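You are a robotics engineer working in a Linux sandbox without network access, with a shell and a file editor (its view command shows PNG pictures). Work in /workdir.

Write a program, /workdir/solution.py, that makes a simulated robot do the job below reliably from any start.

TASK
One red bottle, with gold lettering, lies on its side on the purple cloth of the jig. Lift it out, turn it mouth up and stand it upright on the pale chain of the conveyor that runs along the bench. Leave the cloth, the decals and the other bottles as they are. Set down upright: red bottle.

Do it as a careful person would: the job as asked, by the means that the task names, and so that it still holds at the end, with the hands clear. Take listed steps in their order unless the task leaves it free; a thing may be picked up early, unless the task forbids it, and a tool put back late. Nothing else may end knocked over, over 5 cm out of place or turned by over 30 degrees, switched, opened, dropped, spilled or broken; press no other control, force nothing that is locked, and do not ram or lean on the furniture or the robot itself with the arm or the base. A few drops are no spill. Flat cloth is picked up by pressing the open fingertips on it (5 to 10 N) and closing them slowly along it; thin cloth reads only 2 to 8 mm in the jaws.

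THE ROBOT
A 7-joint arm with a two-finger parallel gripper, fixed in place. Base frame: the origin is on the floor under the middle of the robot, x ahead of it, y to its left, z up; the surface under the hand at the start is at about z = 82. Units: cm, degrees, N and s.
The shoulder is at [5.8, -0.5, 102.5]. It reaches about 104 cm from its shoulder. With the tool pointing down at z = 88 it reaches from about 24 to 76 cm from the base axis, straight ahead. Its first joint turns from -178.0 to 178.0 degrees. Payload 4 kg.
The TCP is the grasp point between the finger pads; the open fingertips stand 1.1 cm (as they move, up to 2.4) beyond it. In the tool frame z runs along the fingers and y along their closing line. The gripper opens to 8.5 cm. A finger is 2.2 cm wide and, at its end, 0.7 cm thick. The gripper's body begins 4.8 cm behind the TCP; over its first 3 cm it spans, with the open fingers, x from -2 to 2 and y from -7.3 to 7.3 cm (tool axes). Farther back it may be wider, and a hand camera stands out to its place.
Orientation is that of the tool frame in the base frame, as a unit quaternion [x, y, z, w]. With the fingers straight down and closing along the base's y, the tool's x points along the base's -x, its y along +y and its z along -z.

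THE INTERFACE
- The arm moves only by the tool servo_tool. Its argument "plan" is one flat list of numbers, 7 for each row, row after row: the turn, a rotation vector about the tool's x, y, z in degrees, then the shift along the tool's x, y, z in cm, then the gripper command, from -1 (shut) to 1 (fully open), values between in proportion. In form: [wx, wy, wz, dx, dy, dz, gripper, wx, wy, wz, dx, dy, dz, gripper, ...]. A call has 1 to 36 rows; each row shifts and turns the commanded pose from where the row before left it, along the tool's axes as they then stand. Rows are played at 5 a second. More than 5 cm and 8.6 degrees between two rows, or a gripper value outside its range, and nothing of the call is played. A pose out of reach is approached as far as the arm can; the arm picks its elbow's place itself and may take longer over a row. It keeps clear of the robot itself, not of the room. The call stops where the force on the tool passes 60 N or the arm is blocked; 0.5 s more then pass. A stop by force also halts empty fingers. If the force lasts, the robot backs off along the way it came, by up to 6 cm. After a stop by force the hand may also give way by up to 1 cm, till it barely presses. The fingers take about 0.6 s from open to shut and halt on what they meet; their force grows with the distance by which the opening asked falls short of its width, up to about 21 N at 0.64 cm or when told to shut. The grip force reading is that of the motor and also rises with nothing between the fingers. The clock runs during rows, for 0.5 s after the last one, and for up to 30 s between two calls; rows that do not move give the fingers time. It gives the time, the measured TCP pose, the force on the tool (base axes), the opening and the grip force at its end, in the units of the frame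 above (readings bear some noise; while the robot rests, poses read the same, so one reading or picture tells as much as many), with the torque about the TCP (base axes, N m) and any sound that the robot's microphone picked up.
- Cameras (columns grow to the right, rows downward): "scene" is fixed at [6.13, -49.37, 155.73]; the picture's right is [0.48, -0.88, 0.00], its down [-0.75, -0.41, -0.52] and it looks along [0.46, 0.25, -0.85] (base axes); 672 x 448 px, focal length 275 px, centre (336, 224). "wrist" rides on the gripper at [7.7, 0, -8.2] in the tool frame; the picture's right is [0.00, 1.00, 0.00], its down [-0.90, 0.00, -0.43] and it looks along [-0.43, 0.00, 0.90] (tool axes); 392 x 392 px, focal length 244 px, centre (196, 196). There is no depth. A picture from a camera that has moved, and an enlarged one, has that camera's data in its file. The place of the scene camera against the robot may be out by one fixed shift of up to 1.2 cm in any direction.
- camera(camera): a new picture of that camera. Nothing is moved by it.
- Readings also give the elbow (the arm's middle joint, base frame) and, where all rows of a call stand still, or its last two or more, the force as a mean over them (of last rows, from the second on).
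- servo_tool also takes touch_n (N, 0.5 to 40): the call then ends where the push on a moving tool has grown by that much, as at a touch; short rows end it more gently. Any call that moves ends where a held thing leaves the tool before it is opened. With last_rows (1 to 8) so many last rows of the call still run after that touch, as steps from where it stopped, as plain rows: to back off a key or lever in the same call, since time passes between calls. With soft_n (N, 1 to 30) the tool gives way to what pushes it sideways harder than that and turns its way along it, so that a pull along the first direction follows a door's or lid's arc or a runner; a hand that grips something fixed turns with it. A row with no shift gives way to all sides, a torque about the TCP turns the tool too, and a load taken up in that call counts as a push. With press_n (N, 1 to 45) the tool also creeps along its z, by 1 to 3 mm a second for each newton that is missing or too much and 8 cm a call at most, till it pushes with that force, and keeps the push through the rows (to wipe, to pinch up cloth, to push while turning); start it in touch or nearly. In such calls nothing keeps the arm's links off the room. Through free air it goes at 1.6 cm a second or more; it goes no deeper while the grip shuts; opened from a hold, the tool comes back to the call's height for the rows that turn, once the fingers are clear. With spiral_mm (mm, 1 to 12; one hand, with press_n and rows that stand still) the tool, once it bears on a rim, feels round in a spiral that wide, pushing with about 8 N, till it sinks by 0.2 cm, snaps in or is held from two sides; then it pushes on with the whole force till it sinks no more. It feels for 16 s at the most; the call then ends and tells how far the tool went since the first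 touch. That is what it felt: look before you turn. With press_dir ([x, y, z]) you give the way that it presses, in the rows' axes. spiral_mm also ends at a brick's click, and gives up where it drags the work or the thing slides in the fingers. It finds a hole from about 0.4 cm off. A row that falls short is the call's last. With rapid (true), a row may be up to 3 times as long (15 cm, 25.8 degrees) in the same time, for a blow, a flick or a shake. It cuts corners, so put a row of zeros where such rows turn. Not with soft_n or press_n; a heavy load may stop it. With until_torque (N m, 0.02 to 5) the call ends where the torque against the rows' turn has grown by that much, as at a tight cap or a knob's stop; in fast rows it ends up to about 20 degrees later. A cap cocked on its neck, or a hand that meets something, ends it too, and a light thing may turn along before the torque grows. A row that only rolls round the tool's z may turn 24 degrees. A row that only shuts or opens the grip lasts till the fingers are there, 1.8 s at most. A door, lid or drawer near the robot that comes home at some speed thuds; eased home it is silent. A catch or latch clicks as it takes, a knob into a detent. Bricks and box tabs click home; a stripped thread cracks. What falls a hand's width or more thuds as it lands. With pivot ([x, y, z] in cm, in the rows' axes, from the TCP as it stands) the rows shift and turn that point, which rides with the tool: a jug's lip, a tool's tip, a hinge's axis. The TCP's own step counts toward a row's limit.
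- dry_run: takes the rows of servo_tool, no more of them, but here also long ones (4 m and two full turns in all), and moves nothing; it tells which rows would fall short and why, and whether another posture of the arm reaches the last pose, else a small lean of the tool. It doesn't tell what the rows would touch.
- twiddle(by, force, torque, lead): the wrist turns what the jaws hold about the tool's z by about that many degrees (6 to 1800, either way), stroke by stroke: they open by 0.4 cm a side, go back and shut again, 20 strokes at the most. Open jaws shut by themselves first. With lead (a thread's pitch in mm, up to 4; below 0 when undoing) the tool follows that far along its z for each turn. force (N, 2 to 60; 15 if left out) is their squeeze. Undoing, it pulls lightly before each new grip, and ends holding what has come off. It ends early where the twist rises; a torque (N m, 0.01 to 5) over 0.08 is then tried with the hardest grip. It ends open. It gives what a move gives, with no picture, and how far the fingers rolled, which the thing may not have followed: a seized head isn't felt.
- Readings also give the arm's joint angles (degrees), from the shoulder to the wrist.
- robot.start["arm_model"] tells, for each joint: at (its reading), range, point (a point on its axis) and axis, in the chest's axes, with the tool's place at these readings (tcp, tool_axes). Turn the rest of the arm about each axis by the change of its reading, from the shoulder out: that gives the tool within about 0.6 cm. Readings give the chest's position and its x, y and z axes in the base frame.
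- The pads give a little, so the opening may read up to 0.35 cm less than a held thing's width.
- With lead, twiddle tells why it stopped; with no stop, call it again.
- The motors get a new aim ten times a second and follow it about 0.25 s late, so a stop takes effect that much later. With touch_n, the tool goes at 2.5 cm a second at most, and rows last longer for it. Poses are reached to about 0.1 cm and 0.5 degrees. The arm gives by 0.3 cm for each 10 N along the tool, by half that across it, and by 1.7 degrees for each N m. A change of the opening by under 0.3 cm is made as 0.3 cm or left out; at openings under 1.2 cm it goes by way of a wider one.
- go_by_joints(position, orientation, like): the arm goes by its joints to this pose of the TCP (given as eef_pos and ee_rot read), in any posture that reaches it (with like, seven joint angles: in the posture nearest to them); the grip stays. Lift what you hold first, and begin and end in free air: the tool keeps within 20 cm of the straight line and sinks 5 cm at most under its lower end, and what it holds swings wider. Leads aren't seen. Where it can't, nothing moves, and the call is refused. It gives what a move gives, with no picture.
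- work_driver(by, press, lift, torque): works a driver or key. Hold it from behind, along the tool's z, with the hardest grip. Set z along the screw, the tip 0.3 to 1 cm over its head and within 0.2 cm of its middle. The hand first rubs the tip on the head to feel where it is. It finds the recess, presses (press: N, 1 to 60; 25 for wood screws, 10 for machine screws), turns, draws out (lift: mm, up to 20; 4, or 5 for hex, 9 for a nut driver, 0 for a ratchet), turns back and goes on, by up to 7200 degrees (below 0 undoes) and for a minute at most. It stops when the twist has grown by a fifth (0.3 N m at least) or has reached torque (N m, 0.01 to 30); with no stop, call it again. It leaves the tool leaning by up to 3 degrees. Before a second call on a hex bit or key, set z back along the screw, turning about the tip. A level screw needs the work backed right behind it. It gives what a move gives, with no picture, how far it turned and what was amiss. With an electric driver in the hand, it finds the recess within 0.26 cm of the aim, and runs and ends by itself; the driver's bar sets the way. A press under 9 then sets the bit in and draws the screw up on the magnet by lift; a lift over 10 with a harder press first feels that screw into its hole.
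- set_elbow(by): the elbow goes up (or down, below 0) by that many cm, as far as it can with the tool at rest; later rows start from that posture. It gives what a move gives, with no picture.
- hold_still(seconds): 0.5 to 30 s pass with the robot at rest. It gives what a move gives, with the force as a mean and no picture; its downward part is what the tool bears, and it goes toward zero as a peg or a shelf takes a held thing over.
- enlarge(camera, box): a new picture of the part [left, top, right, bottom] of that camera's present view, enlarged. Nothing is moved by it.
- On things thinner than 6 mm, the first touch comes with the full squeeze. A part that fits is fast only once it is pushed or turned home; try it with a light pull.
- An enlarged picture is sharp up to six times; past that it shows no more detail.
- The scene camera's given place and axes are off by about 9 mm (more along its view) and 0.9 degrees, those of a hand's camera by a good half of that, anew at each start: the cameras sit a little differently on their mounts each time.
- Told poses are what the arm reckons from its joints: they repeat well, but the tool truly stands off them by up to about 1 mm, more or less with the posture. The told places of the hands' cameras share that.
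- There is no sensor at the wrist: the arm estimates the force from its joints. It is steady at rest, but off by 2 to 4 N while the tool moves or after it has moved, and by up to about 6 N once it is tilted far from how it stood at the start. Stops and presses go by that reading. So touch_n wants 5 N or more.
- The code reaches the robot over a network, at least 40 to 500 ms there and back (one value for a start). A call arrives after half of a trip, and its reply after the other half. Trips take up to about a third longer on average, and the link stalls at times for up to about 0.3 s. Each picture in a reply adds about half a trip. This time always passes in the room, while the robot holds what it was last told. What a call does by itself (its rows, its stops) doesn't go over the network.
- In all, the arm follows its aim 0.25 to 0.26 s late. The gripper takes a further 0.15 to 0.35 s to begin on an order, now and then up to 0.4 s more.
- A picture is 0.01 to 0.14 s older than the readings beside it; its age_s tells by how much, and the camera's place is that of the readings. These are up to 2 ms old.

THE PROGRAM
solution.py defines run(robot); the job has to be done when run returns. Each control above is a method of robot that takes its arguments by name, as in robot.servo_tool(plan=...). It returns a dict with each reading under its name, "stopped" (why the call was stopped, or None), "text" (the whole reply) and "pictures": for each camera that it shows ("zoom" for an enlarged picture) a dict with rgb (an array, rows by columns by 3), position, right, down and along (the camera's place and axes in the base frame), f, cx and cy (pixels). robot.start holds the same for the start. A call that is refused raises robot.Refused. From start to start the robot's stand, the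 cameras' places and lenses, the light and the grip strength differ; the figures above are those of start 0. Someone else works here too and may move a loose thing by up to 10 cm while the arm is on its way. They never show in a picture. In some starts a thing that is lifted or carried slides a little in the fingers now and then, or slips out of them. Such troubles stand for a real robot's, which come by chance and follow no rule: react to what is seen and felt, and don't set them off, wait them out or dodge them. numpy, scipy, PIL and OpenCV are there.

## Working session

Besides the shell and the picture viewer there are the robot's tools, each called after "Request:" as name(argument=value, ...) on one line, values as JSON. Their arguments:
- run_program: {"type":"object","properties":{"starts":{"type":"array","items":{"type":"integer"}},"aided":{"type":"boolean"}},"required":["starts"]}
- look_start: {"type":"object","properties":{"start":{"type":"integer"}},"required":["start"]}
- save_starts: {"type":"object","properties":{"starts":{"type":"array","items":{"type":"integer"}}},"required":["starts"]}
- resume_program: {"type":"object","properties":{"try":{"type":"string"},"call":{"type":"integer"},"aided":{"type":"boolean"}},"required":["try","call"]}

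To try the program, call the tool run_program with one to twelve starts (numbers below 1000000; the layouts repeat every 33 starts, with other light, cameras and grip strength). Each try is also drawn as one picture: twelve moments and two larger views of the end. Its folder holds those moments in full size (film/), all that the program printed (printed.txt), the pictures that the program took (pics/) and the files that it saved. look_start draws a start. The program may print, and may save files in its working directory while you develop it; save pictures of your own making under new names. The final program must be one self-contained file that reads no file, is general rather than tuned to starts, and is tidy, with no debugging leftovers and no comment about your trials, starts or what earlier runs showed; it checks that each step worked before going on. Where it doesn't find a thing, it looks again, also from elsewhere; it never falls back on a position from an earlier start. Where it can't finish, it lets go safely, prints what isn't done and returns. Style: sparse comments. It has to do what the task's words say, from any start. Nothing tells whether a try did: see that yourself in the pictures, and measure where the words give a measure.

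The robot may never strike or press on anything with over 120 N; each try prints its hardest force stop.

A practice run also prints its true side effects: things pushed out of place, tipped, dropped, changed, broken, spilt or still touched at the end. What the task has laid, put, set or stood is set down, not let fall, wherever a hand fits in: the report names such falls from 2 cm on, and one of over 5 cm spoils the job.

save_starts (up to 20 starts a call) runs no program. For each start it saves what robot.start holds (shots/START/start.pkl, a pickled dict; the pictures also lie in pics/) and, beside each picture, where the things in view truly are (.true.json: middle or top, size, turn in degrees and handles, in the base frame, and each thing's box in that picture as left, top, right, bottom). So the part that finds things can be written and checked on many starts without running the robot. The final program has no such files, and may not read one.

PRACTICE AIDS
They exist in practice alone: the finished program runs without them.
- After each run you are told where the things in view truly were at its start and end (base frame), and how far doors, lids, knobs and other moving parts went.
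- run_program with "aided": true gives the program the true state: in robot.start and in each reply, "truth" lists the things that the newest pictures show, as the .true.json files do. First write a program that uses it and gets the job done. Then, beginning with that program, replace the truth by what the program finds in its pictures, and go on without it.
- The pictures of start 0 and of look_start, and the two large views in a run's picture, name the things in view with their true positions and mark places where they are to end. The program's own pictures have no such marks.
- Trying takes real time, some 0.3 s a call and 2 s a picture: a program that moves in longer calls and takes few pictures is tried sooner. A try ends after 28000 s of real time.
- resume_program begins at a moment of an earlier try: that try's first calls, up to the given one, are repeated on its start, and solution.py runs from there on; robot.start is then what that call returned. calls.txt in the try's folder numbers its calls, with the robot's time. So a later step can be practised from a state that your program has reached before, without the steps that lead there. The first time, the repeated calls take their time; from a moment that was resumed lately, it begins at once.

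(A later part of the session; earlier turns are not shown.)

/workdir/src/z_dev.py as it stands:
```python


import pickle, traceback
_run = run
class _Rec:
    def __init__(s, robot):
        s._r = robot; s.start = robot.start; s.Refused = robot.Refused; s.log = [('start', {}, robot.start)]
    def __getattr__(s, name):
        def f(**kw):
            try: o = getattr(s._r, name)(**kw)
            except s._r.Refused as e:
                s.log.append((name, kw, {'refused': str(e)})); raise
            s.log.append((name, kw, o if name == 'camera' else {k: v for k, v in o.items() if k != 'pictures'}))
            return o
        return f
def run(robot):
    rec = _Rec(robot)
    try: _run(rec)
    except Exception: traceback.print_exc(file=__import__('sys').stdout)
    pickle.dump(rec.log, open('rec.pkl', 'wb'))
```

View /workdir/tmp/m.png

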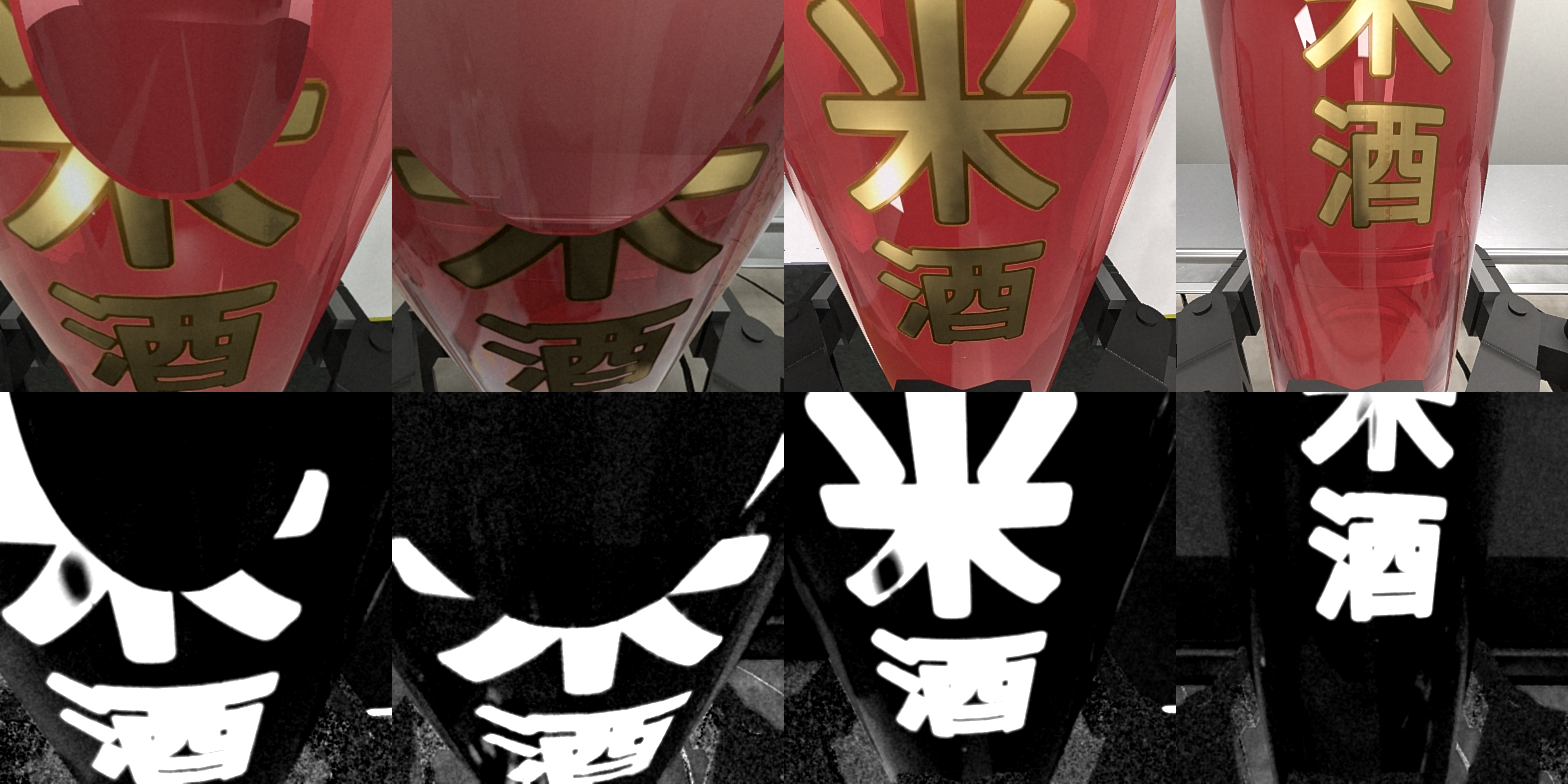

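```bash
cd /workdir && cat build.sh && cat src/a_vision.py
```

```text
cd /workdir; cat src/a_vision.py src/b_task.py | grep -v "#DEV" > solution.py
if [ "$1" = dev ]; then cat src/z_dev.py >> solution.py; fi
python -m pyflakes solution.py 2>/dev/null; python -c "import ast;ast.parse(open('/workdir/solution.py').read())"
"""Lift the lying red bottle out of the jig and stand it on the conveyor's chain.

The bottle is wider than the jaws except near its base, so it is taken there,
from above and with the palm against its side, and set down with a level hand.
"""
from collections import namedtuple
from contextlib import suppress

import cv2
import numpy as np
from scipy import ndimage as ndi
from scipy.optimize import least_squares, minimize
from scipy.spatial.transform import Rotation

BENCH_Z = 82.0
UP = np.array([0.0, 0.0, 1.0])
# (height, radius) of the bottle's red body
PROFILE = np.array([(-0.07, 3.2), (0.1, 3.42), (0.5, 3.54), (1.4, 3.63), (4.4, 3.90), (8.4, 4.26), (12.4, 4.59),
                    (13.6, 4.66), (15.2, 4.70), (16.4, 4.52), (17.3, 4.0), (17.9, 3.1), (18.3, 1.85)])
HEIGHT = 20.8
FOOT = 3.35          # radius of the rim that it stands on
TRAVEL_Z = BENCH_Z + HEIGHT + 7.5
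GRIP_AT = 4.2        # TCP above the bottle's base
PALM_DEPTH = 0.9     # the axis lies this far behind the TCP when the palm touches
GRIP_GAP = 7.88      # opening of the jaws there
DROOP = 7.0          # the held bottle sags by about this angle
WRIST = 31.0         # from the TCP back to the wrist
POST_RADIUS = 2.5
SET_PITCH = 5.0      # keeps the wrist off the bench while setting down
FINGER_ZONE = np.array([(0, 392), (0, 275), (70, 225), (125, 225), (130, 290), (105, 355), (287, 355),
                        (262, 290), (267, 225), (322, 225), (392, 275), (392, 392)])

Bottle = namedtuple('Bottle', 'base axis')
Chain = namedtuple('Chain', 'centre across along')


class Trouble(Exception):
    pass


class Retry(Trouble):
    pass


def unit(v):
    return v / np.linalg.norm(v, axis=-1, keepdims=True)


def level(heading):
    return np.array([np.cos(np.radians(heading)), np.sin(np.radians(heading)), 0.0])


def heading_of(v):
    return np.degrees(np.arctan2(v[1], v[0]))


def angle(a, b):
    return np.degrees(np.arccos(np.clip(a @ b, -1, 1)))


def turn(vector):
    return Rotation.from_rotvec(vector, degrees=True).as_matrix()


def tool(heading, pitch):
    """Tool axes pointing along heading and pitch degrees down, camera on top."""
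    return turn([0, 0, heading]) @ turn([0, pitch, 0]) @ np.array([[0, 0, 1.0], [0, -1, 0], [1, 0, 0]])


def over(bottle):
    """Tool axes for taking a lying bottle from above."""
    return tool(heading_of(bottle.axis), angle(bottle.axis, UP))


def turn_between(a, b):
    return Rotation.from_matrix(a.T @ b).as_rotvec(degrees=True)


def at_height(point, z):
    return np.array([point[0], point[1], z], float)


def sample(image, uv):
    return ndi.map_coordinates(image, [uv[..., 1] - 0.5, uv[..., 0] - 0.5], order=1, mode='nearest')


def grid(xs, ys, z):
    x, y = np.meshgrid(xs, ys, indexing='ij')
    return np.stack([x, y, np.full_like(x, z, dtype=float)], -1)


# ---------------------------------------------------------------- pictures

def white_gain(pictures):
    px = np.vstack([p['rgb'].reshape(-1, 3) for p in pictures]).astype(float)
    grey = px[(px.min(1) > 45) & (px.max(1) < 245) & (px.min(1) > 0.6 * px.max(1))]
    return np.median(grey.mean(1, keepdims=True) / grey, axis=0) if len(grey) > 200 else np.ones(3)


class View:
    """A picture with its camera and soft colour masks. hand: the TCP pose, for wrist pictures."""

    def __init__(self, picture, gain, hand=None):
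        self.picture, self.hand = picture, hand
        self.position = np.array(picture['position'], float)
        self.axes = np.array([picture['right'], picture['down'], picture['along']], float)
        self.f, self.middle = picture['f'], np.array([picture['cx'], picture['cy']], float)
        raw = picture['rgb'].astype(np.float32)
        rgb = cv2.GaussianBlur(raw * np.float32(gain), (0, 0), 0.7)
        r, g, b = np.moveaxis(rgb, -1, 0)
        self.log = np.log(rgb.mean(-1) + 10)
        warm = np.clip(((r - np.maximum(g, b)) / (r + 12) - 0.05) / 0.25, 0, 1)
        tan = np.clip(((g - b) / (np.abs(r - g) + 4) - 0.1) / 0.15, 0, 1)
        self.red = warm * (1 - tan)
        self.brown = np.clip(((r - b) / (r + 12) - 0.15) / 0.15, 0, 1) * tan * (r > 1.15 * g)
        self.gold = np.clip((g - b) / (r + 12) / 0.2, 0, 1)
        r, g, b = np.moveaxis(cv2.GaussianBlur(rgb, (0, 0), 1.5), -1, 0)
        self.purple = ((np.minimum(r, b) > 1.25 * g + 2) & (b > 0.85 * r) & (b < 1.8 * r)).astype(np.float32)
        self.usable = np.zeros(raw.shape[:2], np.float32)
        self.usable[2:-2, 2:-2] = 1
        if hand is not None:
            cv2.fillPoly(self.usable, [FINGER_ZONE.astype(np.int32)], 0)

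    def remount(self, offset):
        self.position = self.picture['position'] + self.hand[1] @ offset
        return self

    def project(self, points):
        d = (points - self.position) @ self.axes.T
        return self.middle + self.f * d[..., :2] / np.maximum(d[..., 2:], 1e-3)

    def read(self, image, points):
        """Values of image at these places, and which of them are in sight."""
        uv = self.project(points)
        return sample(image, uv), sample(self.usable, uv) > 0.99


def camera_offset(views, gap):
    """How far the wrist camera sits off its told place (tool axes), from the outline of the finger pads."""
    bright = np.log(cv2.GaussianBlur(np.max([v.picture['rgb'].max(-1) for v in views], 0).astype(np.float32),
                                     (0, 0), 0.7) + 25)
    view = views[0]
    tcp, axes = view.hand
    points, outward = [], []
    for side in (-1, 1):
        y = side * gap / 2
        corners = np.array([(1.1, y + side * 0.6, 1.1), (1.1, y, 1.1), (-1.1, y, 1.1), (-1.1, y, -2.6)])
        for a, b, count in zip(corners, corners[1:], (10, 10, 14)):
            line = tcp + np.linspace(a, b, count + 2)[1:-1] @ axes.T
            du, dv = unit(view.project(line[-1]) - view.project(line[0]))
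            points.append(line)
            outward.append(np.tile([-side * dv, side * du], (count, 1)))
    points, outward = np.vstack(points), np.vstack(outward)
    best = np.zeros(3)
    for span, width in ((1.2, 2.0), (0.2, 1.0)):
        steps = np.linspace(-span, span, 21)
        trial = best + np.stack(np.meshgrid(steps, steps, steps), -1).reshape(-1, 3)
        uv = view.project(points - (trial @ axes.T)[:, None] + view.position - view.picture['position'])
        step = sample(bright, uv + width * outward) - sample(bright, uv - width * outward)
        score = np.tanh(step).mean(1)
        best = trial[score.argmax()]
    return best, score.max()


# ---------------------------------------------------------------- the bottle

def frame_of(axis):
    side = unit(np.cross(axis, np.eye(3)[np.abs(axis).argmin()]))
    return np.array([side, np.cross(axis, side), axis])


def outline(view, bottle, spacing=5.0):
    """Points of the bottle on its silhouette, their pixels and the outward normals there."""
    phi = np.linspace(0, 2 * np.pi, 90, endpoint=False)
    rings = np.vstack([np.c_[r * np.cos(phi), r * np.sin(phi), np.full(90, h)] for h, r in PROFILE])
    rings = bottle.base + rings @ frame_of(bottle.axis)
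    rings = rings[(rings - view.position) @ view.axes[2] > 1.0]
    if len(rings) < 20:
        return np.zeros((0, 3)), np.zeros((0, 2)), np.zeros((0, 2))
    uv = view.project(rings)
    hull = cv2.convexHull(uv.astype(np.float32), returnPoints=False)[:, 0]
    hull = np.r_[hull, hull[0]]
    edges = np.diff(uv[hull], axis=0)
    run = np.r_[0, np.cumsum(np.linalg.norm(edges, axis=1))]
    at = np.arange(0, run[-1], max(spacing, run[-1] / 1500))
    k = np.searchsorted(run, at, side='right') - 1
    points = rings[hull[k]] + ((at - run[k]) / np.diff(run)[k])[:, None] * (rings[hull[k + 1]] - rings[hull[k]])
    pixels, normals = view.project(points), unit(edges[k])[:, ::-1] * [1, -1]
    seen = sample(view.usable, pixels) > 0.99
    return points[seen], pixels[seen], normals[seen]


def red_edge(view, pixels, normals, reach):
    """Distance along each normal to where the red ends, and how sharply it does."""
    t = np.arange(-reach - 3, reach + 3.01, 0.5)
    line = sample(view.red, pixels[:, None] + t[:, None] * normals[:, None])
    kernel = np.r_[np.linspace(0.3, 1, 6), 0, -np.linspace(1, 0.3, 6)]
    step = ndi.correlate1d(line, kernel / kernel[:6].sum(), axis=1)[:, 6:-6]
    k = (step * (1 - 0.3 * (t[6:-6] / reach) ** 2)).argmax(1)
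    return t[6:-6][k], step[np.arange(len(k)), k]


def fit_bottle(views, start, slack=(3, 3, 3, 20), reaches=(12, 8, 5, 3, 3)):
    """Match the silhouette to the red edges. slack: how far base (x, y, z) and axis may be off."""
    side = frame_of(start.axis)[:2]
    scale = np.r_[slack, slack[3]]

    def posed(x):
        spin = turn(x[3:] @ side)
        return spin, Bottle(start.base + x[:3], spin @ start.axis)

    x = np.zeros(5)
    for reach in reaches:
        spin, bottle = posed(x)
        matches = []
        for view in views:
            points, pixels, normals = outline(view, bottle)
            if len(points):
                shift, sharp = red_edge(view, pixels, normals, reach)
                ok = sharp > 0.2
                matches.append((view, (points[ok] - bottle.base) @ spin, (pixels + shift[:, None] * normals)[ok],
                                normals[ok]))

        def misfit(x):
            spin, bottle = posed(x)
            return np.concatenate([x / scale] + [((view.project(bottle.base + own @ spin.T) - goal) * normals).sum(1)
                                                 for view, own, goal, normals in matches])

        x = least_squares(misfit, x, loss='cauchy', f_scale=reach / 3, max_nfev=12).x
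    return posed(x)[1]


def support(views, bottle):
    """Share of the visible silhouette that lies on an edge of red, in the worst view that shows it."""
    shares = []
    for view in views:
        _, pixels, normals = outline(view, bottle)
        if len(pixels) >= 20:
            shift, sharp = red_edge(view, pixels, normals, 4)
            shares.append(np.mean((sharp > 0.3) & (np.abs(shift) < 2.6)))
    return min(shares, default=0.0)


def lying_guesses(views, around, radius, count=5):
    """Poses where the outline of a lying bottle best matches the red of all views."""
    cell = 0.75
    steps = np.arange(-radius - 12, radius + 12, cell)
    places = grid(around[0] + steps, around[1] + steps, BENCH_Z + 6)
    red, seen = zip(*[v.read(v.red, places) for v in views])
    plan = np.where(np.any(seen, 0), np.where(seen, red, 1).min(0), 0.35).astype(np.float32)
    near = grid(*[np.arange(-18, 19) * cell] * 2, 0)
    scores = []
    headings = np.arange(0, 360, 10)
    for heading in headings:
        h, off = near @ level(heading) + 9, np.abs(near @ level(heading + 90))
        inside = (h > 0) & (h < 18) & (off < np.interp(h, *PROFILE.T))
        rim = ndi.binary_dilation(inside, iterations=4) & ~ndi.binary_dilation(inside)
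        scores.append(cv2.filter2D(plan, -1, np.float32(inside / inside.sum() - 0.7 * rim / rim.sum()),
                                   borderType=cv2.BORDER_CONSTANT))
    scores = np.array(scores)
    best = scores.max(0)
    peaks = np.argwhere((best == ndi.maximum_filter(best, 9)) & (best > 0.35))
    guesses = []
    for i, j in sorted(peaks, key=lambda p: -best[tuple(p)])[:count]:
        axis = level(headings[scores[:, i, j].argmax()])
        guesses += [Bottle(places[i, j] - 9 * a, a) for a in (axis, -axis)]
    return guesses


def find_lying(views, around, radius):
    found = []
    for guess in lying_guesses(views, around, radius):
        bottle = fit_bottle(views, guess, slack=(3, 3, 1, 10))
        middle = bottle.base + 9 * bottle.axis
        plausible = abs(bottle.axis[2]) < 0.25 and 3 < middle[2] - BENCH_Z < 9.5
        if plausible and np.linalg.norm((middle - around)[:2]) < radius:
            found.append((support(views, bottle), bottle))
    score, bottle = max(found, key=lambda f: f[0], default=(0, None))
    return bottle if score > 0.6 else None


def find_cloth(view):
    """Rough place of the purple cloth that has something red on it."""
    places = grid(np.arange(-40, 100.0), np.arange(-100, 100.0), BENCH_Z + 3)
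    purple, seen = view.read(view.purple, places)
    red = view.read(view.red, places)[0] * seen
    purple = ndi.binary_opening(purple * seen > 0.5)
    score = ndi.gaussian_filter(purple * 1.0, 6) * np.minimum(ndi.gaussian_filter(red, 6), 0.2)
    return places[np.unravel_index(score.argmax(), score.shape)] if score.max() > 0.01 else None


class Lettering:
    """The gold print as one view showed it; it tells the bottle's pose when that fills the picture."""

    def __init__(self, view, bottle):
        towards = view.position - bottle.base
        away = -unit(towards - (towards @ bottle.axis) * bottle.axis)
        h, phi = [a.ravel() for a in np.meshgrid(np.arange(3, 13, 0.1), np.arange(-0.6, 0.6, 0.025))]
        r = np.interp(h, *PROFILE.T)
        own = np.c_[h, r * np.sin(phi), -r * np.cos(phi)]
        gold, seen = view.read(view.gold, bottle.base + own @ [bottle.axis, np.cross(away, bottle.axis), away])
        self.points, self.gold = own[seen] - [GRIP_AT, 0, 0], gold[seen]

    def match(self, view, image, poses, every):
        """Correlation with image for poses (shift, turn) in the tool's frame."""
        tcp, axes = view.hand
        points = np.einsum('kij,nj->kni', turn(poses[:, 3:]), self.points[::every]) + poses[:, None, :3]
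        uv = view.project(tcp + points @ axes.T)
        weight = np.clip(np.minimum(uv, len(image) - uv).min(-1) / 10, 1e-6, 1)

        def mean(values):
            return (values * weight).sum(1, keepdims=True) / weight.sum(1, keepdims=True)

        a, b = [v - mean(v) for v in (sample(image, uv), self.gold[::every])]
        score = mean(a * b) / np.sqrt((mean(a * a) + 0.005) * (mean(b * b) + 0.005))
        return score[:, 0] * np.minimum(weight.mean(1) / 0.3, 1)

    def find(self, view):
        if self.gold.sum() < 200:
            return None
        x, z, lean = [a.ravel() for a in np.meshgrid(np.arange(-2, 2.1, 0.3), np.arange(-1.5, 1.6, 0.3),
                                                     np.arange(-6, 46, 4))]
        poses = np.c_[x, 0 * x, z, 0 * x, -lean, 0 * x]
        images = [cv2.GaussianBlur(view.gold, (0, 0), blur) for blur in (8, 3)]
        scale = np.array([0.1, 0.1, 0.1, 2, 2, 2])
        x = poses[self.match(view, images[0], poses, 7).argmax()] / scale
        for image in images:
            fit = minimize(lambda x: 2e-4 * (x[3] ** 2 + x[5] ** 2) - self.match(view, image, (x * scale)[None], 2)[0],
                           x, method='BFGS', options=dict(eps=0.02, maxiter=40))
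            x = fit.x
        self.score = -fit.fun  #DEV
        tcp, axes = view.hand
        shift, axis = axes @ (x * scale)[:3], axes @ turn((x * scale)[3:])[:, 0]
        return Bottle(tcp + shift - GRIP_AT * axis, axis) if -fit.fun > 0.72 else None


# ---------------------------------------------------------------- the surroundings

def columns(views, colour, heights, least):
    """Floor cells over which every view that sees them shows this colour all the way up."""
    places = grid(np.arange(-10, 105, 0.5), np.arange(-90, 90, 0.5), 0)
    votes, veto = np.zeros(places.shape[:2]), np.zeros(places.shape[:2], bool)
    for view in views:
        mask = cv2.morphologyEx(getattr(view, colour), cv2.MORPH_CLOSE, np.ones((5, 5)))
        value, seen = np.moveaxis([view.read(mask, places + z * UP) for z in heights], 1, 0)
        count = seen.sum(0)
        hit = ((value > 0.4) * seen).sum(0) > 0.7 * count
        votes += hit & (count >= 3)
        veto |= ~hit & (count >= 2)
    cells = ndi.binary_opening((votes >= least) & ~veto, np.ones((3, 3)))
    labels, count = ndi.label(cells)
    return [places[labels == k] for k in range(1, count + 1)]


def find_post(views, near):
    posts = [c.mean(0) for c in columns(views, 'brown', BENCH_Z + np.arange(7, 28, 1.5), 2)]
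    post = min(posts, key=lambda p: np.linalg.norm((p - near)[:2]), default=None)
    return post if post is not None and np.linalg.norm((post - near)[:2]) < 30 else None


def find_standing(views):
    cells = [c for c in columns(views, 'red', BENCH_Z + np.arange(8, 17.0), 1) if len(c) > 40]
    return np.vstack(cells) if cells else np.zeros((0, 3))


def joints_map(view, places):
    """Thin dark lines that cross the second axis of a top view."""
    log, seen = view.read(view.log, places)
    lines = cv2.morphologyEx(log, cv2.MORPH_BLACKHAT, np.ones((1, 9)))
    seen = ndi.binary_erosion(seen & (view.read(view.red, places)[0] < 0.1), np.ones((1, 9)))
    return np.minimum(lines, 0.4) * seen, seen


def chain_in(view, z):
    """The band of evenly spaced joints in one view, if it lies at height z."""
    cell = 0.2
    steps = np.arange(-36, 36, cell)
    ray = view.axes[2] - 0.2 * view.axes[1]
    middle = view.position + ray * (z - view.position[2]) / ray[2]
    flat = grid(steps, steps, 0)
    log, seen = view.read(view.log, middle + flat)
    gx, gy = [ndi.gaussian_filter(log, 1.5, order=o) * ndi.binary_erosion(seen, iterations=6) for o in ((1, 0), (0, 1))]
    bins = np.round(2 * np.degrees(np.arctan2(gy, gx))).astype(int) % 360
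    votes = np.bincount(bins.ravel(), np.hypot(gx, gy).ravel(), 360)
    heading = ndi.gaussian_filter1d(votes, 2, mode='wrap').argmax() / 2
    found = []
    for heading in (heading, heading + 90):
        across = level(heading) * np.sign(level(heading) @ middle)
        along = np.cross(UP, across)
        lines, seen = joints_map(view, middle + flat[..., :1] * across + flat[..., 1:2] * along)
        count = np.maximum(seen.sum(1, keepdims=True), 30 / cell)
        lines = (lines - lines.sum(1, keepdims=True) / count) * seen
        waves = np.exp(2j * np.pi * steps[:, None] / np.arange(5, 11, 0.05))
        power = np.min([np.abs(lines @ waves ** k) for k in (1, 2)], 0) / count
        band = ndi.uniform_filter1d(power, int(10 / cell), axis=0)
        row, period = np.unravel_index(band.argmax(), band.shape)
        strong = ndi.binary_closing(power[:, period] > 0.45 * band.max(), np.ones(5))
        labels = ndi.label(strong)[0]
        rows = steps[(labels == labels[row]) & strong]
        if len(rows) and 9 < np.ptp(rows) < 14:
            found.append((band.max(), Chain(middle + rows.mean() * across, across, along)))
    score, chain = max(found, key=lambda f: f[0], default=(0, None))
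    return chain if score > 0.003 else None


def find_chain(first, second):
    """The chain, at the height where its joints coincide in two views."""
    heights = BENCH_Z + np.arange(0, 9, 0.1)
    z = heights.mean()
    for _ in range(2):
        chain = chain_in(second, z)
        if chain is None:
            return None
        flat = grid(np.arange(-4.5, 4.5, 0.2), np.arange(-25, 25, 0.2), 0)
        strip = flat[..., :1] * chain.across + flat[..., 1:2] * chain.along
        ray = chain.centre - second.position
        match = []
        for height in heights:
            places = second.position + ray * (height - second.position[2]) / ray[2] + strip
            (a, seen_a), (b, seen_b) = joints_map(first, places), joints_map(second, places)
            both = seen_a & seen_b
            match.append(np.corrcoef(a[both], b[both])[0, 1] if both.sum() > 2000 else 0)
        if max(match) < 0.4:
            return None
        z = heights[np.argmax(match)]
    return chain_in(second, z)
```

```bash
cd /workdir && cat src/b_task.py && cat src/z_dev.py
```

```text
def choose_spot(chain, post, standing, side):
    """The place on the chain, beside the post, with the widest free lane for the level hand."""
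    along = side * chain.along
    ahead = (standing - chain.centre) @ chain.across
    standing = standing[(ahead > -42) & (ahead < 8)]
    offsets = np.arange(8, 30, 0.5)
    room = np.minimum(offsets - POST_RADIUS, 14)
    if len(standing):
        room = np.minimum(room, np.abs(((standing - post) @ along)[:, None] - offsets).min(0))
    if room.max() < 8.5:
        raise Trouble('there is no free way to the chain')
    return chain.centre + ((post - chain.centre) @ along + offsets[room.argmax()]) * along


# ---------------------------------------------------------------- the arm

class Arm:
    def __init__(self, robot):
        self.robot, self.grip, self.holding = robot, 1.0, False
        self.tcp = self.axes = self.gap = None
        self.note(robot.start)
        self.shoulder = np.array(robot.start['chest position']) + np.array(robot.start['chest axes']).T @ \
            robot.start['arm_model']['point'][0]

    def note(self, reply):
        """Take the readings; returns why the call was stopped, if it was."""
        self.tcp = np.array(reply['eef_pos'], float)
        self.axes = Rotation.from_quat(reply['ee_rot']).as_matrix()
        self.gap = reply['finger_gap']
        if self.holding and self.gap < 6.5:
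            self.holding = False
            raise Retry('the bottle slipped out of the fingers')
        return reply.get('stopped')

    def bearing(self, point):
        return heading_of(point - self.shoulder)

    def polar(self, radius, bearing, z):
        return at_height(self.shoulder + radius * level(bearing), z)

    def play(self, poses, **options):
        plan, (p, r) = [], (self.tcp, self.axes)
        for to_p, to_r in poses:
            plan += [*turn_between(r, to_r), *(r.T @ (to_p - p)), self.grip]
            p, r = to_p, to_r
        return self.note(self.robot.servo_tool(plan=[float(v) for v in plan], **options))

    def follow(self, way, step=3.0, spin=6.0, **options):
        poses, (p, r) = [], (self.tcp, self.axes)
        for to_p, to_r in way:
            w = turn_between(r, to_r)
            count = int(max(np.linalg.norm(to_p - p) / step, np.linalg.norm(w) / spin)) + 1
            poses += [(p + k * (to_p - p), r @ turn(k * w)) for k in np.arange(1, count + 1) / count]
            p, r = to_p, to_r
        for first in range(0, len(poses), 36):
            stopped = self.play(poses[first:first + 36], **options)
            if stopped:
                return stopped
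        return None

    def is_at(self, point, axes, within=1.0):
        return np.linalg.norm(self.tcp - point) < within and np.linalg.norm(turn_between(self.axes, axes)) < 4

    def move(self, way, **options):
        stopped = self.follow(way, **options)
        if not stopped and not self.is_at(*way[-1]):
            stopped = self.follow(way[-1:], **options)
        if not self.is_at(*way[-1]):
            raise Trouble(f'the arm did not get where it was sent ({stopped or "out of reach"})')

    def feel(self, point, step, force):
        """Go straight to point, or only as far as a touch. True if it touched."""
        return bool(self.follow([(point, self.axes)], step=step, touch_n=force))

    def swing(self, point, heading, pitch):
        """Go by the joints, to a posture with the elbow on top."""
        axes = tool(heading, pitch)
        bearing = self.bearing(point - WRIST * axes[:, 2])
        like = [bearing, 0, 0, 100, 0, pitch, (heading - bearing + 180) % 360 - 180]
        with suppress(self.robot.Refused):
            self.note(self.robot.go_by_joints(position=point.tolist(), like=[float(q) for q in like],
                                              orientation=Rotation.from_matrix(axes).as_quat().tolist()))
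        self.move([(point, axes)])

    def jaws(self, grip):
        self.grip, self.holding = grip, False
        self.play([(self.tcp, self.axes)] * 5)


# ---------------------------------------------------------------- the job

class Job:
    def __init__(self, robot):
        self.robot, self.arm = robot, Arm(robot)
        self.gain, self.offset = None, np.zeros(3)
        self.side = self.post = self.chain = self.spot = self.lettering = None
        self.trail = []

    def look(self):
        picture = self.robot.camera(camera='wrist')['pictures']['wrist']
        if self.gain is None:
            self.gain = white_gain([picture, self.robot.start['pictures']['wrist']])
        return View(picture, self.gain, (self.arm.tcp, self.arm.axes)).remount(self.offset)

    def look_from(self, radius, bearing, z, heading, pitch):
        self.arm.swing(self.arm.polar(radius, bearing, z), heading, pitch)
        return self.look()

    def draw_in(self):
        arm = self.arm
        bearing = arm.bearing(arm.tcp)
        point = arm.polar(35, bearing, TRAVEL_Z + 4)
        arm.move([(at_height(arm.tcp, max(arm.tcp[2], TRAVEL_Z - 2)), arm.axes), (point, arm.axes)])
        arm.swing(point, bearing, 90)

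    def find_target(self):
        """The bottle on the purple cloth, and the wrist view that shows it."""
        picture = self.robot.start['pictures']['scene']
        hint = find_cloth(View(picture, white_gain([picture])))
        bearings = [] if hint is None else [self.arm.bearing(hint) + more for more in (0, 12, -12)]
        for bearing in bearings + [-75, -45, -15, 15, 45, 75]:
            self.side = 1 if bearing < 0 else -1
            view = self.look_from(38, bearing + 20 * self.side, TRAVEL_Z + 6, bearing + 5 * self.side, 55)
            cloth = find_cloth(view)
            bottle = None if cloth is None else find_lying([view], cloth, 22)
            if bottle:
                return bottle, view
        raise Trouble('no red bottle was found on a purple cloth')

    def survey(self):
        """Find the bottle, the jig's post, the other bottles and the chain."""
        arm = self.arm
        self.draw_in()
        bottle, view = self.find_target()
        views, side, bearing = [view], self.side, arm.bearing(bottle.base)
        for aside, ahead in ((52, 24), (38, 14), (62, 20)):
            views.append(self.look_from(38, bearing + aside * side, TRAVEL_Z + 6, bearing + ahead * side, 53))
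            self.post = find_post(views, bottle.base + HEIGHT * bottle.axis)
            if self.post is not None:
                break
        else:
            raise Trouble("the jig's post, which the arm has to pass, was not made out")
        bearing = arm.bearing(self.post)
        for aside, pitch in ((20, 41), (24, 48), (35, 35), (50, 45)):
            pair = [self.look_from(radius, bearing + aside * side, z, bearing + (aside + 18) * side, pitch)
                    for radius, z in ((48, TRAVEL_Z + 4), (61, TRAVEL_Z))]
            views += pair
            offset, sharpness = camera_offset(views, arm.gap)
            self.offset = offset if sharpness > 0.3 else np.zeros(3)
            self.chain = find_chain(*[view.remount(self.offset) for view in pair])
            if self.chain:
                break
        else:
            raise Trouble("the conveyor's chain was not found")
        views = [view.remount(self.offset) for view in views]
        self.spot = choose_spot(self.chain, self.post, find_standing(views), side)
        arm.swing(arm.polar(36, arm.bearing(arm.tcp), TRAVEL_Z + 4), heading_of(self.chain.across), 70)
        return bottle

    def lookout(self, bottle):
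        """A pose above the bottle's base, on the side that faces the robot."""
        heading = heading_of(bottle.axis)
        aside = level(heading + 90) * np.sign(level(heading + 90) @ (self.arm.shoulder - bottle.base))
        return bottle.base + 8 * aside + 16 * UP, heading, 70

    def locate(self, bottle):
        """Come to hover over the bottle's base once two fresh views agree on where it lies."""
        arm = self.arm
        point, heading, pitch = self.lookout(bottle)
        arm.swing(at_height(point, TRAVEL_Z), heading, pitch)
        for _ in range(5):
            point, heading, pitch = self.lookout(bottle)
            arm.move([(point, tool(heading, pitch))])
            views = [self.look()]
            seen = find_lying(views, bottle.base + 9 * bottle.axis, 16)
            if seen is None:
                raise Retry('the bottle is not where it was seen')
            moved = np.linalg.norm(seen.base - bottle.base) > 4 or angle(seen.axis, bottle.axis) > 20
            bottle = seen
            if not moved:
                arm.move([(bottle.base + 1.8 * bottle.axis + 9 * UP, over(bottle))])
                views.append(self.look())
                bottle = fit_bottle(views, bottle, slack=(3, 3, 3, 5))
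                if support(views, bottle) > 0.6:
                    self.lettering = Lettering(views[-1], bottle)
                    return bottle
                bottle = seen
        raise Retry('the views of the bottle do not agree')

    def in_hand(self):
        return self.lettering.find(self.look())

    def grasp(self, bottle):
        """Straddle the narrow base, slide up to where it fills the jaws, seat the palm and shut."""
        arm = self.arm
        axes = over(bottle)

        def place(height, depth):
            return bottle.base + height * bottle.axis + depth * axes[:, 2]

        arm.move([(place(1.8, -7), axes)])
        for point in (place(1.8, -0.3), place(GRIP_AT, -0.3)):
            for _ in range(2):
                if not arm.is_at(point, axes, 0.4):
                    arm.feel(point, 0.4, 8)
            if not arm.is_at(point, axes, 0.6):
                raise Retry('the fingers met something beside the bottle')
        for _ in range(3):
            touched = arm.feel(place(GRIP_AT, PALM_DEPTH + 1.5), 0.15, 6)
            seen = self.in_hand()
            if seen is None or (arm.tcp - seen.base - GRIP_AT * seen.axis) @ axes[:, 2] > PALM_DEPTH - 0.45:
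                break
        if not touched:
            raise Retry('the palm did not meet the bottle')
        arm.jaws(-1)
        if abs(arm.gap - GRIP_GAP) > 0.25:
            raise Retry('the grip is not at the right height on the bottle')
        arm.holding = True

    def carry(self, way, **options):
        for pose in way:
            self.trail.append((self.arm.tcp, self.arm.axes))
            self.arm.move([pose], **options)

    def bring(self):
        """Lift the bottle, turn it mouth up and bring it over the chain."""
        arm, across = self.arm, self.chain.across
        start, axes = arm.tcp, arm.axes
        heading = heading_of(axes[:, 0])
        back = -level(heading)
        self.trail = []
        self.carry([(start + back + 5 * UP, axes)], step=0.7)
        self.carry([(start + 4 * back + 11.5 * UP, tool(heading, 55)),
                    (at_height(start + 2.5 * back, TRAVEL_Z - 1), tool(heading, 15))], spin=4)
        upright = tool(heading_of(across), SET_PITCH)
        entry = self.spot + ((start - self.spot) @ across + 2) * across
        self.carry([(at_height(entry, TRAVEL_Z), upright), (at_height(self.spot, TRAVEL_Z), upright)], spin=4)
        arm.note(self.robot.set_elbow(by=20))
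        self.carry([(self.spot + 12 * UP, upright)], step=2)

    def lean(self, bottle):
        """Degrees by which the bottle leans away from the hand."""
        return np.degrees(np.arctan2(bottle.axis @ self.chain.across, bottle.axis[2]))

    def set_down(self):
        """Land the far rim of the base, then draw the hand back until the bottle stands flat."""
        arm, across = self.arm, self.chain.across
        axes = tool(heading_of(across), SET_PITCH)
        for _ in range(3):
            bottle = self.in_hand()
            if bottle is None:
                axis = axes @ turn([0, -DROOP, 0])[:, 0]
                bottle = Bottle(arm.tcp - PALM_DEPTH * axes[:, 2] - GRIP_AT * axis, axis)
            if self.lean(bottle) > 42:
                raise Retry('the bottle has turned too far in the fingers')
            rim = bottle.base + FOOT * unit(across - (across @ bottle.axis) * bottle.axis)
            landing = arm.tcp + self.spot + FOOT * across - rim
            if arm.is_at(landing + 2 * UP, axes, 0.6):
                break
            arm.move([(landing + 2 * UP, axes)], step=1.5)
        for _ in range(4):
            touched = arm.feel(landing - 2 * UP, 0.2, 7)
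            if arm.tcp[2] < landing[2] + 1:
                break
        if not touched or arm.tcp[2] > landing[2] + 1.5:
            raise Trouble('the bottle did not meet the chain where it should')
        for attempt in range(5):
            bottle = self.in_hand()
            if attempt and (bottle is None or abs(self.lean(bottle)) < SET_PITCH + 3):
                return
            drag = 2.5 if bottle is None else 0.2 + np.radians(max(self.lean(bottle) - SET_PITCH, 0)) * (GRIP_AT + 1.8)
            poses = [(arm.tcp - k * drag * across, axes) for k in np.linspace(0, 1, int(drag / 0.15) + 3)]
            arm.play(poses + poses[-1:] * 5, press_n=10, press_dir=(axes.T @ -UP).tolist())
        raise Trouble('the bottle would not come upright')

    def release(self):
        """Open, back away and check that the bottle stands on the chain."""
        arm, across = self.arm, self.chain.across
        bottle = Bottle(at_height(arm.tcp - 0.5 * across, self.spot[2]), UP)
        arm.jaws(1)
        self.trail = []
        arm.move([(arm.tcp - 8 * arm.axes[:, 2], arm.axes)], step=0.7)
        views = [self.look()]
        arm.move([(at_height(arm.tcp - 9 * across, TRAVEL_Z), tool(heading_of(across), 15))])
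        views.append(self.look())
        bottle = fit_bottle(views, bottle, slack=(2, 2, 1, 5))
        off = bottle.base - self.spot
        if support(views, bottle) < 0.45 or angle(bottle.axis, UP) > 8 or abs(off[2]) > 2 or abs(off @ across) > 2.8:
            raise Trouble('the bottle is not seen standing on the chain')

    def let_go(self):
        """Lay a held bottle back where it came from, open the hand and raise it."""
        arm = self.arm
        if arm.holding and self.trail:
            if len(self.trail) > 1:
                arm.follow(self.trail[:0:-1], spin=4)
            point, axes = self.trail[0]
            arm.follow([(point - axes[:, 0], axes)], step=0.3, spin=2, touch_n=10)
        self.trail = []
        arm.jaws(1)
        arm.follow([(arm.tcp - 9 * arm.axes[:, 2], arm.axes)], step=1)

    def do(self):
        bottle = self.survey()
        for _ in range(6):
            try:
                bottle = self.locate(bottle)
                self.grasp(bottle)
                self.bring()
                self.set_down()
                return self.release()
            except Retry as trouble:
                print(f'Starting over: {trouble}.')
                self.let_go()
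                point, heading, pitch = self.lookout(bottle)
                self.arm.move([(point, tool(heading, pitch))])
        raise Trouble('no secure hold on the bottle was found')


def run(robot):
    job = Job(robot)
    try:
        job.do()
        print('Done: the red bottle stands upright on the chain.')
    except (Trouble, robot.Refused) as trouble:
        print(f'Not done: the red bottle is not standing on the chain, because {trouble}.')
        with suppress(Trouble, robot.Refused):
            job.let_go()


import pickle, traceback
_run = run
class _Rec:
    def __init__(s, robot):
        s._r = robot; s.start = robot.start; s.Refused = robot.Refused; s.log = [('start', {}, robot.start)]
    def __getattr__(s, name):
        def f(**kw):
            try: o = getattr(s._r, name)(**kw)
            except s._r.Refused as e:
                s.log.append((name, kw, {'refused': str(e)})); raise
            s.log.append((name, kw, o if name == 'camera' else {k: v for k, v in o.items() if k != 'pictures'}))
            return o
        return f
def run(robot):
    rec = _Rec(robot)
    try: _run(rec)
    except Exception: traceback.print_exc(file=__import__('sys').stdout)
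    pickle.dump(rec.log, open('rec.pkl', 'wb'))
```

```bash
cd /workdir && cat tmp/exp.py; cat t_track.py; cat rec.py; cat tmp/det.py; cat replay.py; ls; ls runs 2>/dev/null | tail -30
```

```text
def run(robot):
    np.set_printoptions(precision=2,suppress=True)
    robot.start.setdefault('arm_model',{'point':[[6,0,0]]})
    arm=Arm(robot); arm.grip=-1; o=robot.start
    def show(o):
        b=[t for t in o['truth'] if 'bottle with a gold' in t['name']][0]; R=Rotation.from_quat(o['ee_rot']).as_matrix()
        print(np.array(o['eef_pos']),round(-np.degrees(np.arcsin(R[2,2])),1),o['force'],o['wrist_torque'][1],o['finger_gap'],b['centre'],b['tilt'],o.get('stopped')); return b['tilt']
    note=arm.note
    def n2(o): arm.tilt=show(o); return note(o)
    arm.note=n2; arm.note(o)
    def step(dx,dz,g=-1,n=2):
        d=arm.axes.T@np.array([dx,0,dz])/n
        arm.note(robot.servo_tool(plan=[0,0,0,*map(float,d),g]*n+[0,0,0,0,0,0,g]*2))
    for i in range(7): step(-0.3,-0.35)
    print('open'); step(0,0,1,4); step(0,0,1); step(0,0.1,1); step(-0.5,0,1); step(-2,0,1)
import sys,pickle,time
exec(open('src/a_vision.py').read())
np.set_printoptions(precision=2,suppress=True,linewidth=170)
def load(run):
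    L=pickle.load(open(f'runs/{run}/rec.pkl','rb')); out=[]; last=L[0][2]; g=None
    for i,(name,kw,o) in enumerate(L):
        if 'eef_pos' in o and name!='camera': last=o
        if name=='camera' and kw['camera']=='wrist':
            pic=o['pictures']['wrist']
            if g is None: g=white_gain([pic,L[0][2]['pictures']['wrist']])
            v=View(pic,g,(np.array(last['eef_pos']),Rotation.from_quat(last['ee_rot']).as_matrix())); v.i=i; v.gap=last['finger_gap']
            t=[t for t in (o.get('truth') or []) if 'bottle with a gold' in t['name']]; v.truth=t[0] if t else None
            out.append(v)
    off,sc=camera_offset(out[:4],out[0].gap)
    for v in out: v.remount(off)
    return out,off,sc
if __name__=='__main__':
  for run in sys.argv[1:]:
    V,off,sc=load(run); print(run,off,round(sc,2))
    for k,v in enumerate(V[4:],4):
        p,R=v.hand
        if abs(R[2,2])>0.99 and p[2]>94:
            c=np.array(v.truth['centre']) if v.truth else p+8.6*R[:,0]-9*UP
            b=find_lying([V[k-1]],c,16); b=fit_bottle([V[k-1],v],b,slack=(3,3,3,5)); L=Lettering(v,b)
            print(' fit',v.i,b.base+10.4*b.axis-c,b.axis,round(support([V[k-1],v],b),2))
        elif v.gap<8.4 or p[2]<89 and abs(R[2,2])>0.99:
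            t=time.time(); b=L.find(v)
            if b is None: print('  ',v.i,'None',getattr(L,'score',0)); continue
            c=b.base+10.4*b.axis
            print('  ',v.i,'tilt',round(angle(b.axis,UP),1),v.truth and v.truth['tilt'],v.truth and c-v.truth['centre'],round(getattr(L,'score',0),2),round(time.time()-t,1))
import pickle,sys,numpy as np
from scipy.spatial.transform import Rotation as Rot
np.set_printoptions(precision=1,suppress=True)
L=pickle.load(open(sys.argv[1]+'/rec.pkl','rb'))
lo=int(sys.argv[2]) if len(sys.argv)>2 else 0; hi=int(sys.argv[3]) if len(sys.argv)>3 else 999
for i,(name,kw,o) in list(enumerate(L))[lo:hi]:
    if 'refused' in o: print(i,name,'REFUSED',o['refused']); continue
    if name=='camera': print(i,'cam',end=' '); continue
    R=Rot.from_quat(o['ee_rot']).as_matrix(); p=np.array(o['eef_pos'])
    tr=o.get('truth') or []; tr=tr['things'] if isinstance(tr,dict) else tr
    b=[t for t in tr if 'bottle with a gold' in t['name']]
    s=f"{b[0]['centre']} {b[0]['yaw']:.0f} {b[0]['tilt']}" if b else ''
    opt=''.join(k[0].upper() for k in kw if k in('touch_n','press_n'))
    print(i,name[:2]+opt,round(o['t']),p,'F',np.array(o['force']).round().astype(int),o['finger_gap'],'q',*[round(x) for x in o['joint angles']],s,(o['stopped'] or '')[:60].replace('stopped in row','!').replace('the force on the tool changed by as much a','touch'))
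import pickle,sys,numpy as np
from scipy.spatial.transform import Rotation as Rot
np.set_printoptions(precision=2,suppress=True)
L=pickle.load(open(sys.argv[1]+'/rec.pkl','rb'))
for i,(name,kw,o) in list(enumerate(L))[int(sys.argv[2]):int(sys.argv[3])]:
    if name=='camera': continue
    R=Rot.from_quat(o['ee_rot']).as_matrix(); p=np.array(o['eef_pos'])
    d=np.array(kw['plan']).reshape(-1,7).sum(0) if 'plan' in kw else np.zeros(7)
    print(i,p,'pitch',round(-np.degrees(np.arcsin(R[2,2])),2),'F',o['force'],'T',o['wrist_torque'],'asked',R@d[3:6],d[:3])
    if 'press_n' in kw: print('   ',o['text'][:500].replace('\n',' | '))
import sys,pickle
exec(open('src/a_vision.py').read()+open('src/b_task.py').read())
np.set_printoptions(precision=2,suppress=True,linewidth=170)
class Fake:
    class Refused(Exception): pass
    def __init__(s,run): s.L=pickle.load(open(f'runs/{run}/rec.pkl','rb')); s.start=s.L[0][2]; s.i=0
    def __getattr__(s,name):
        def f(**kw):
            s.i+=1
            if s.i>=len(s.L) or s.L[s.i][0]!=name: print('diverged at',s.i,name); raise SystemExit
            o=s.L[s.i][2]
            if 'refused' in o: raise s.Refused(o['refused'])
            return o
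        return f
if __name__=='__main__':
    r=Fake(sys.argv[1]); _f=Lettering.find
    def find(self,v):
        b=_f(self,v); p,R=v.hand
        print(r.i,round(self.score,2),b and (R.T@(b.base+GRIP_AT*b.axis-p),R.T@b.axis)); return b
    Lettering.find=find
    run(r)
build.sh
geo.py
kin.py
lib.txt
mont.py
pics
rec.py
replay.py
runs
shots
showlog.py
solution.py
src
start0
t_track.py
t_vis.py
tmp
002_start1
003_start1
003_start17
003_start9
004_start9
005_start9
006_start0
006_start1
006_start2
006_start3
006_start4
006_start5
008_start1
008_start2
008_start5
009_start1
010_start2
011_start1
011_start16
011_start5
012_start5
013_start5
```

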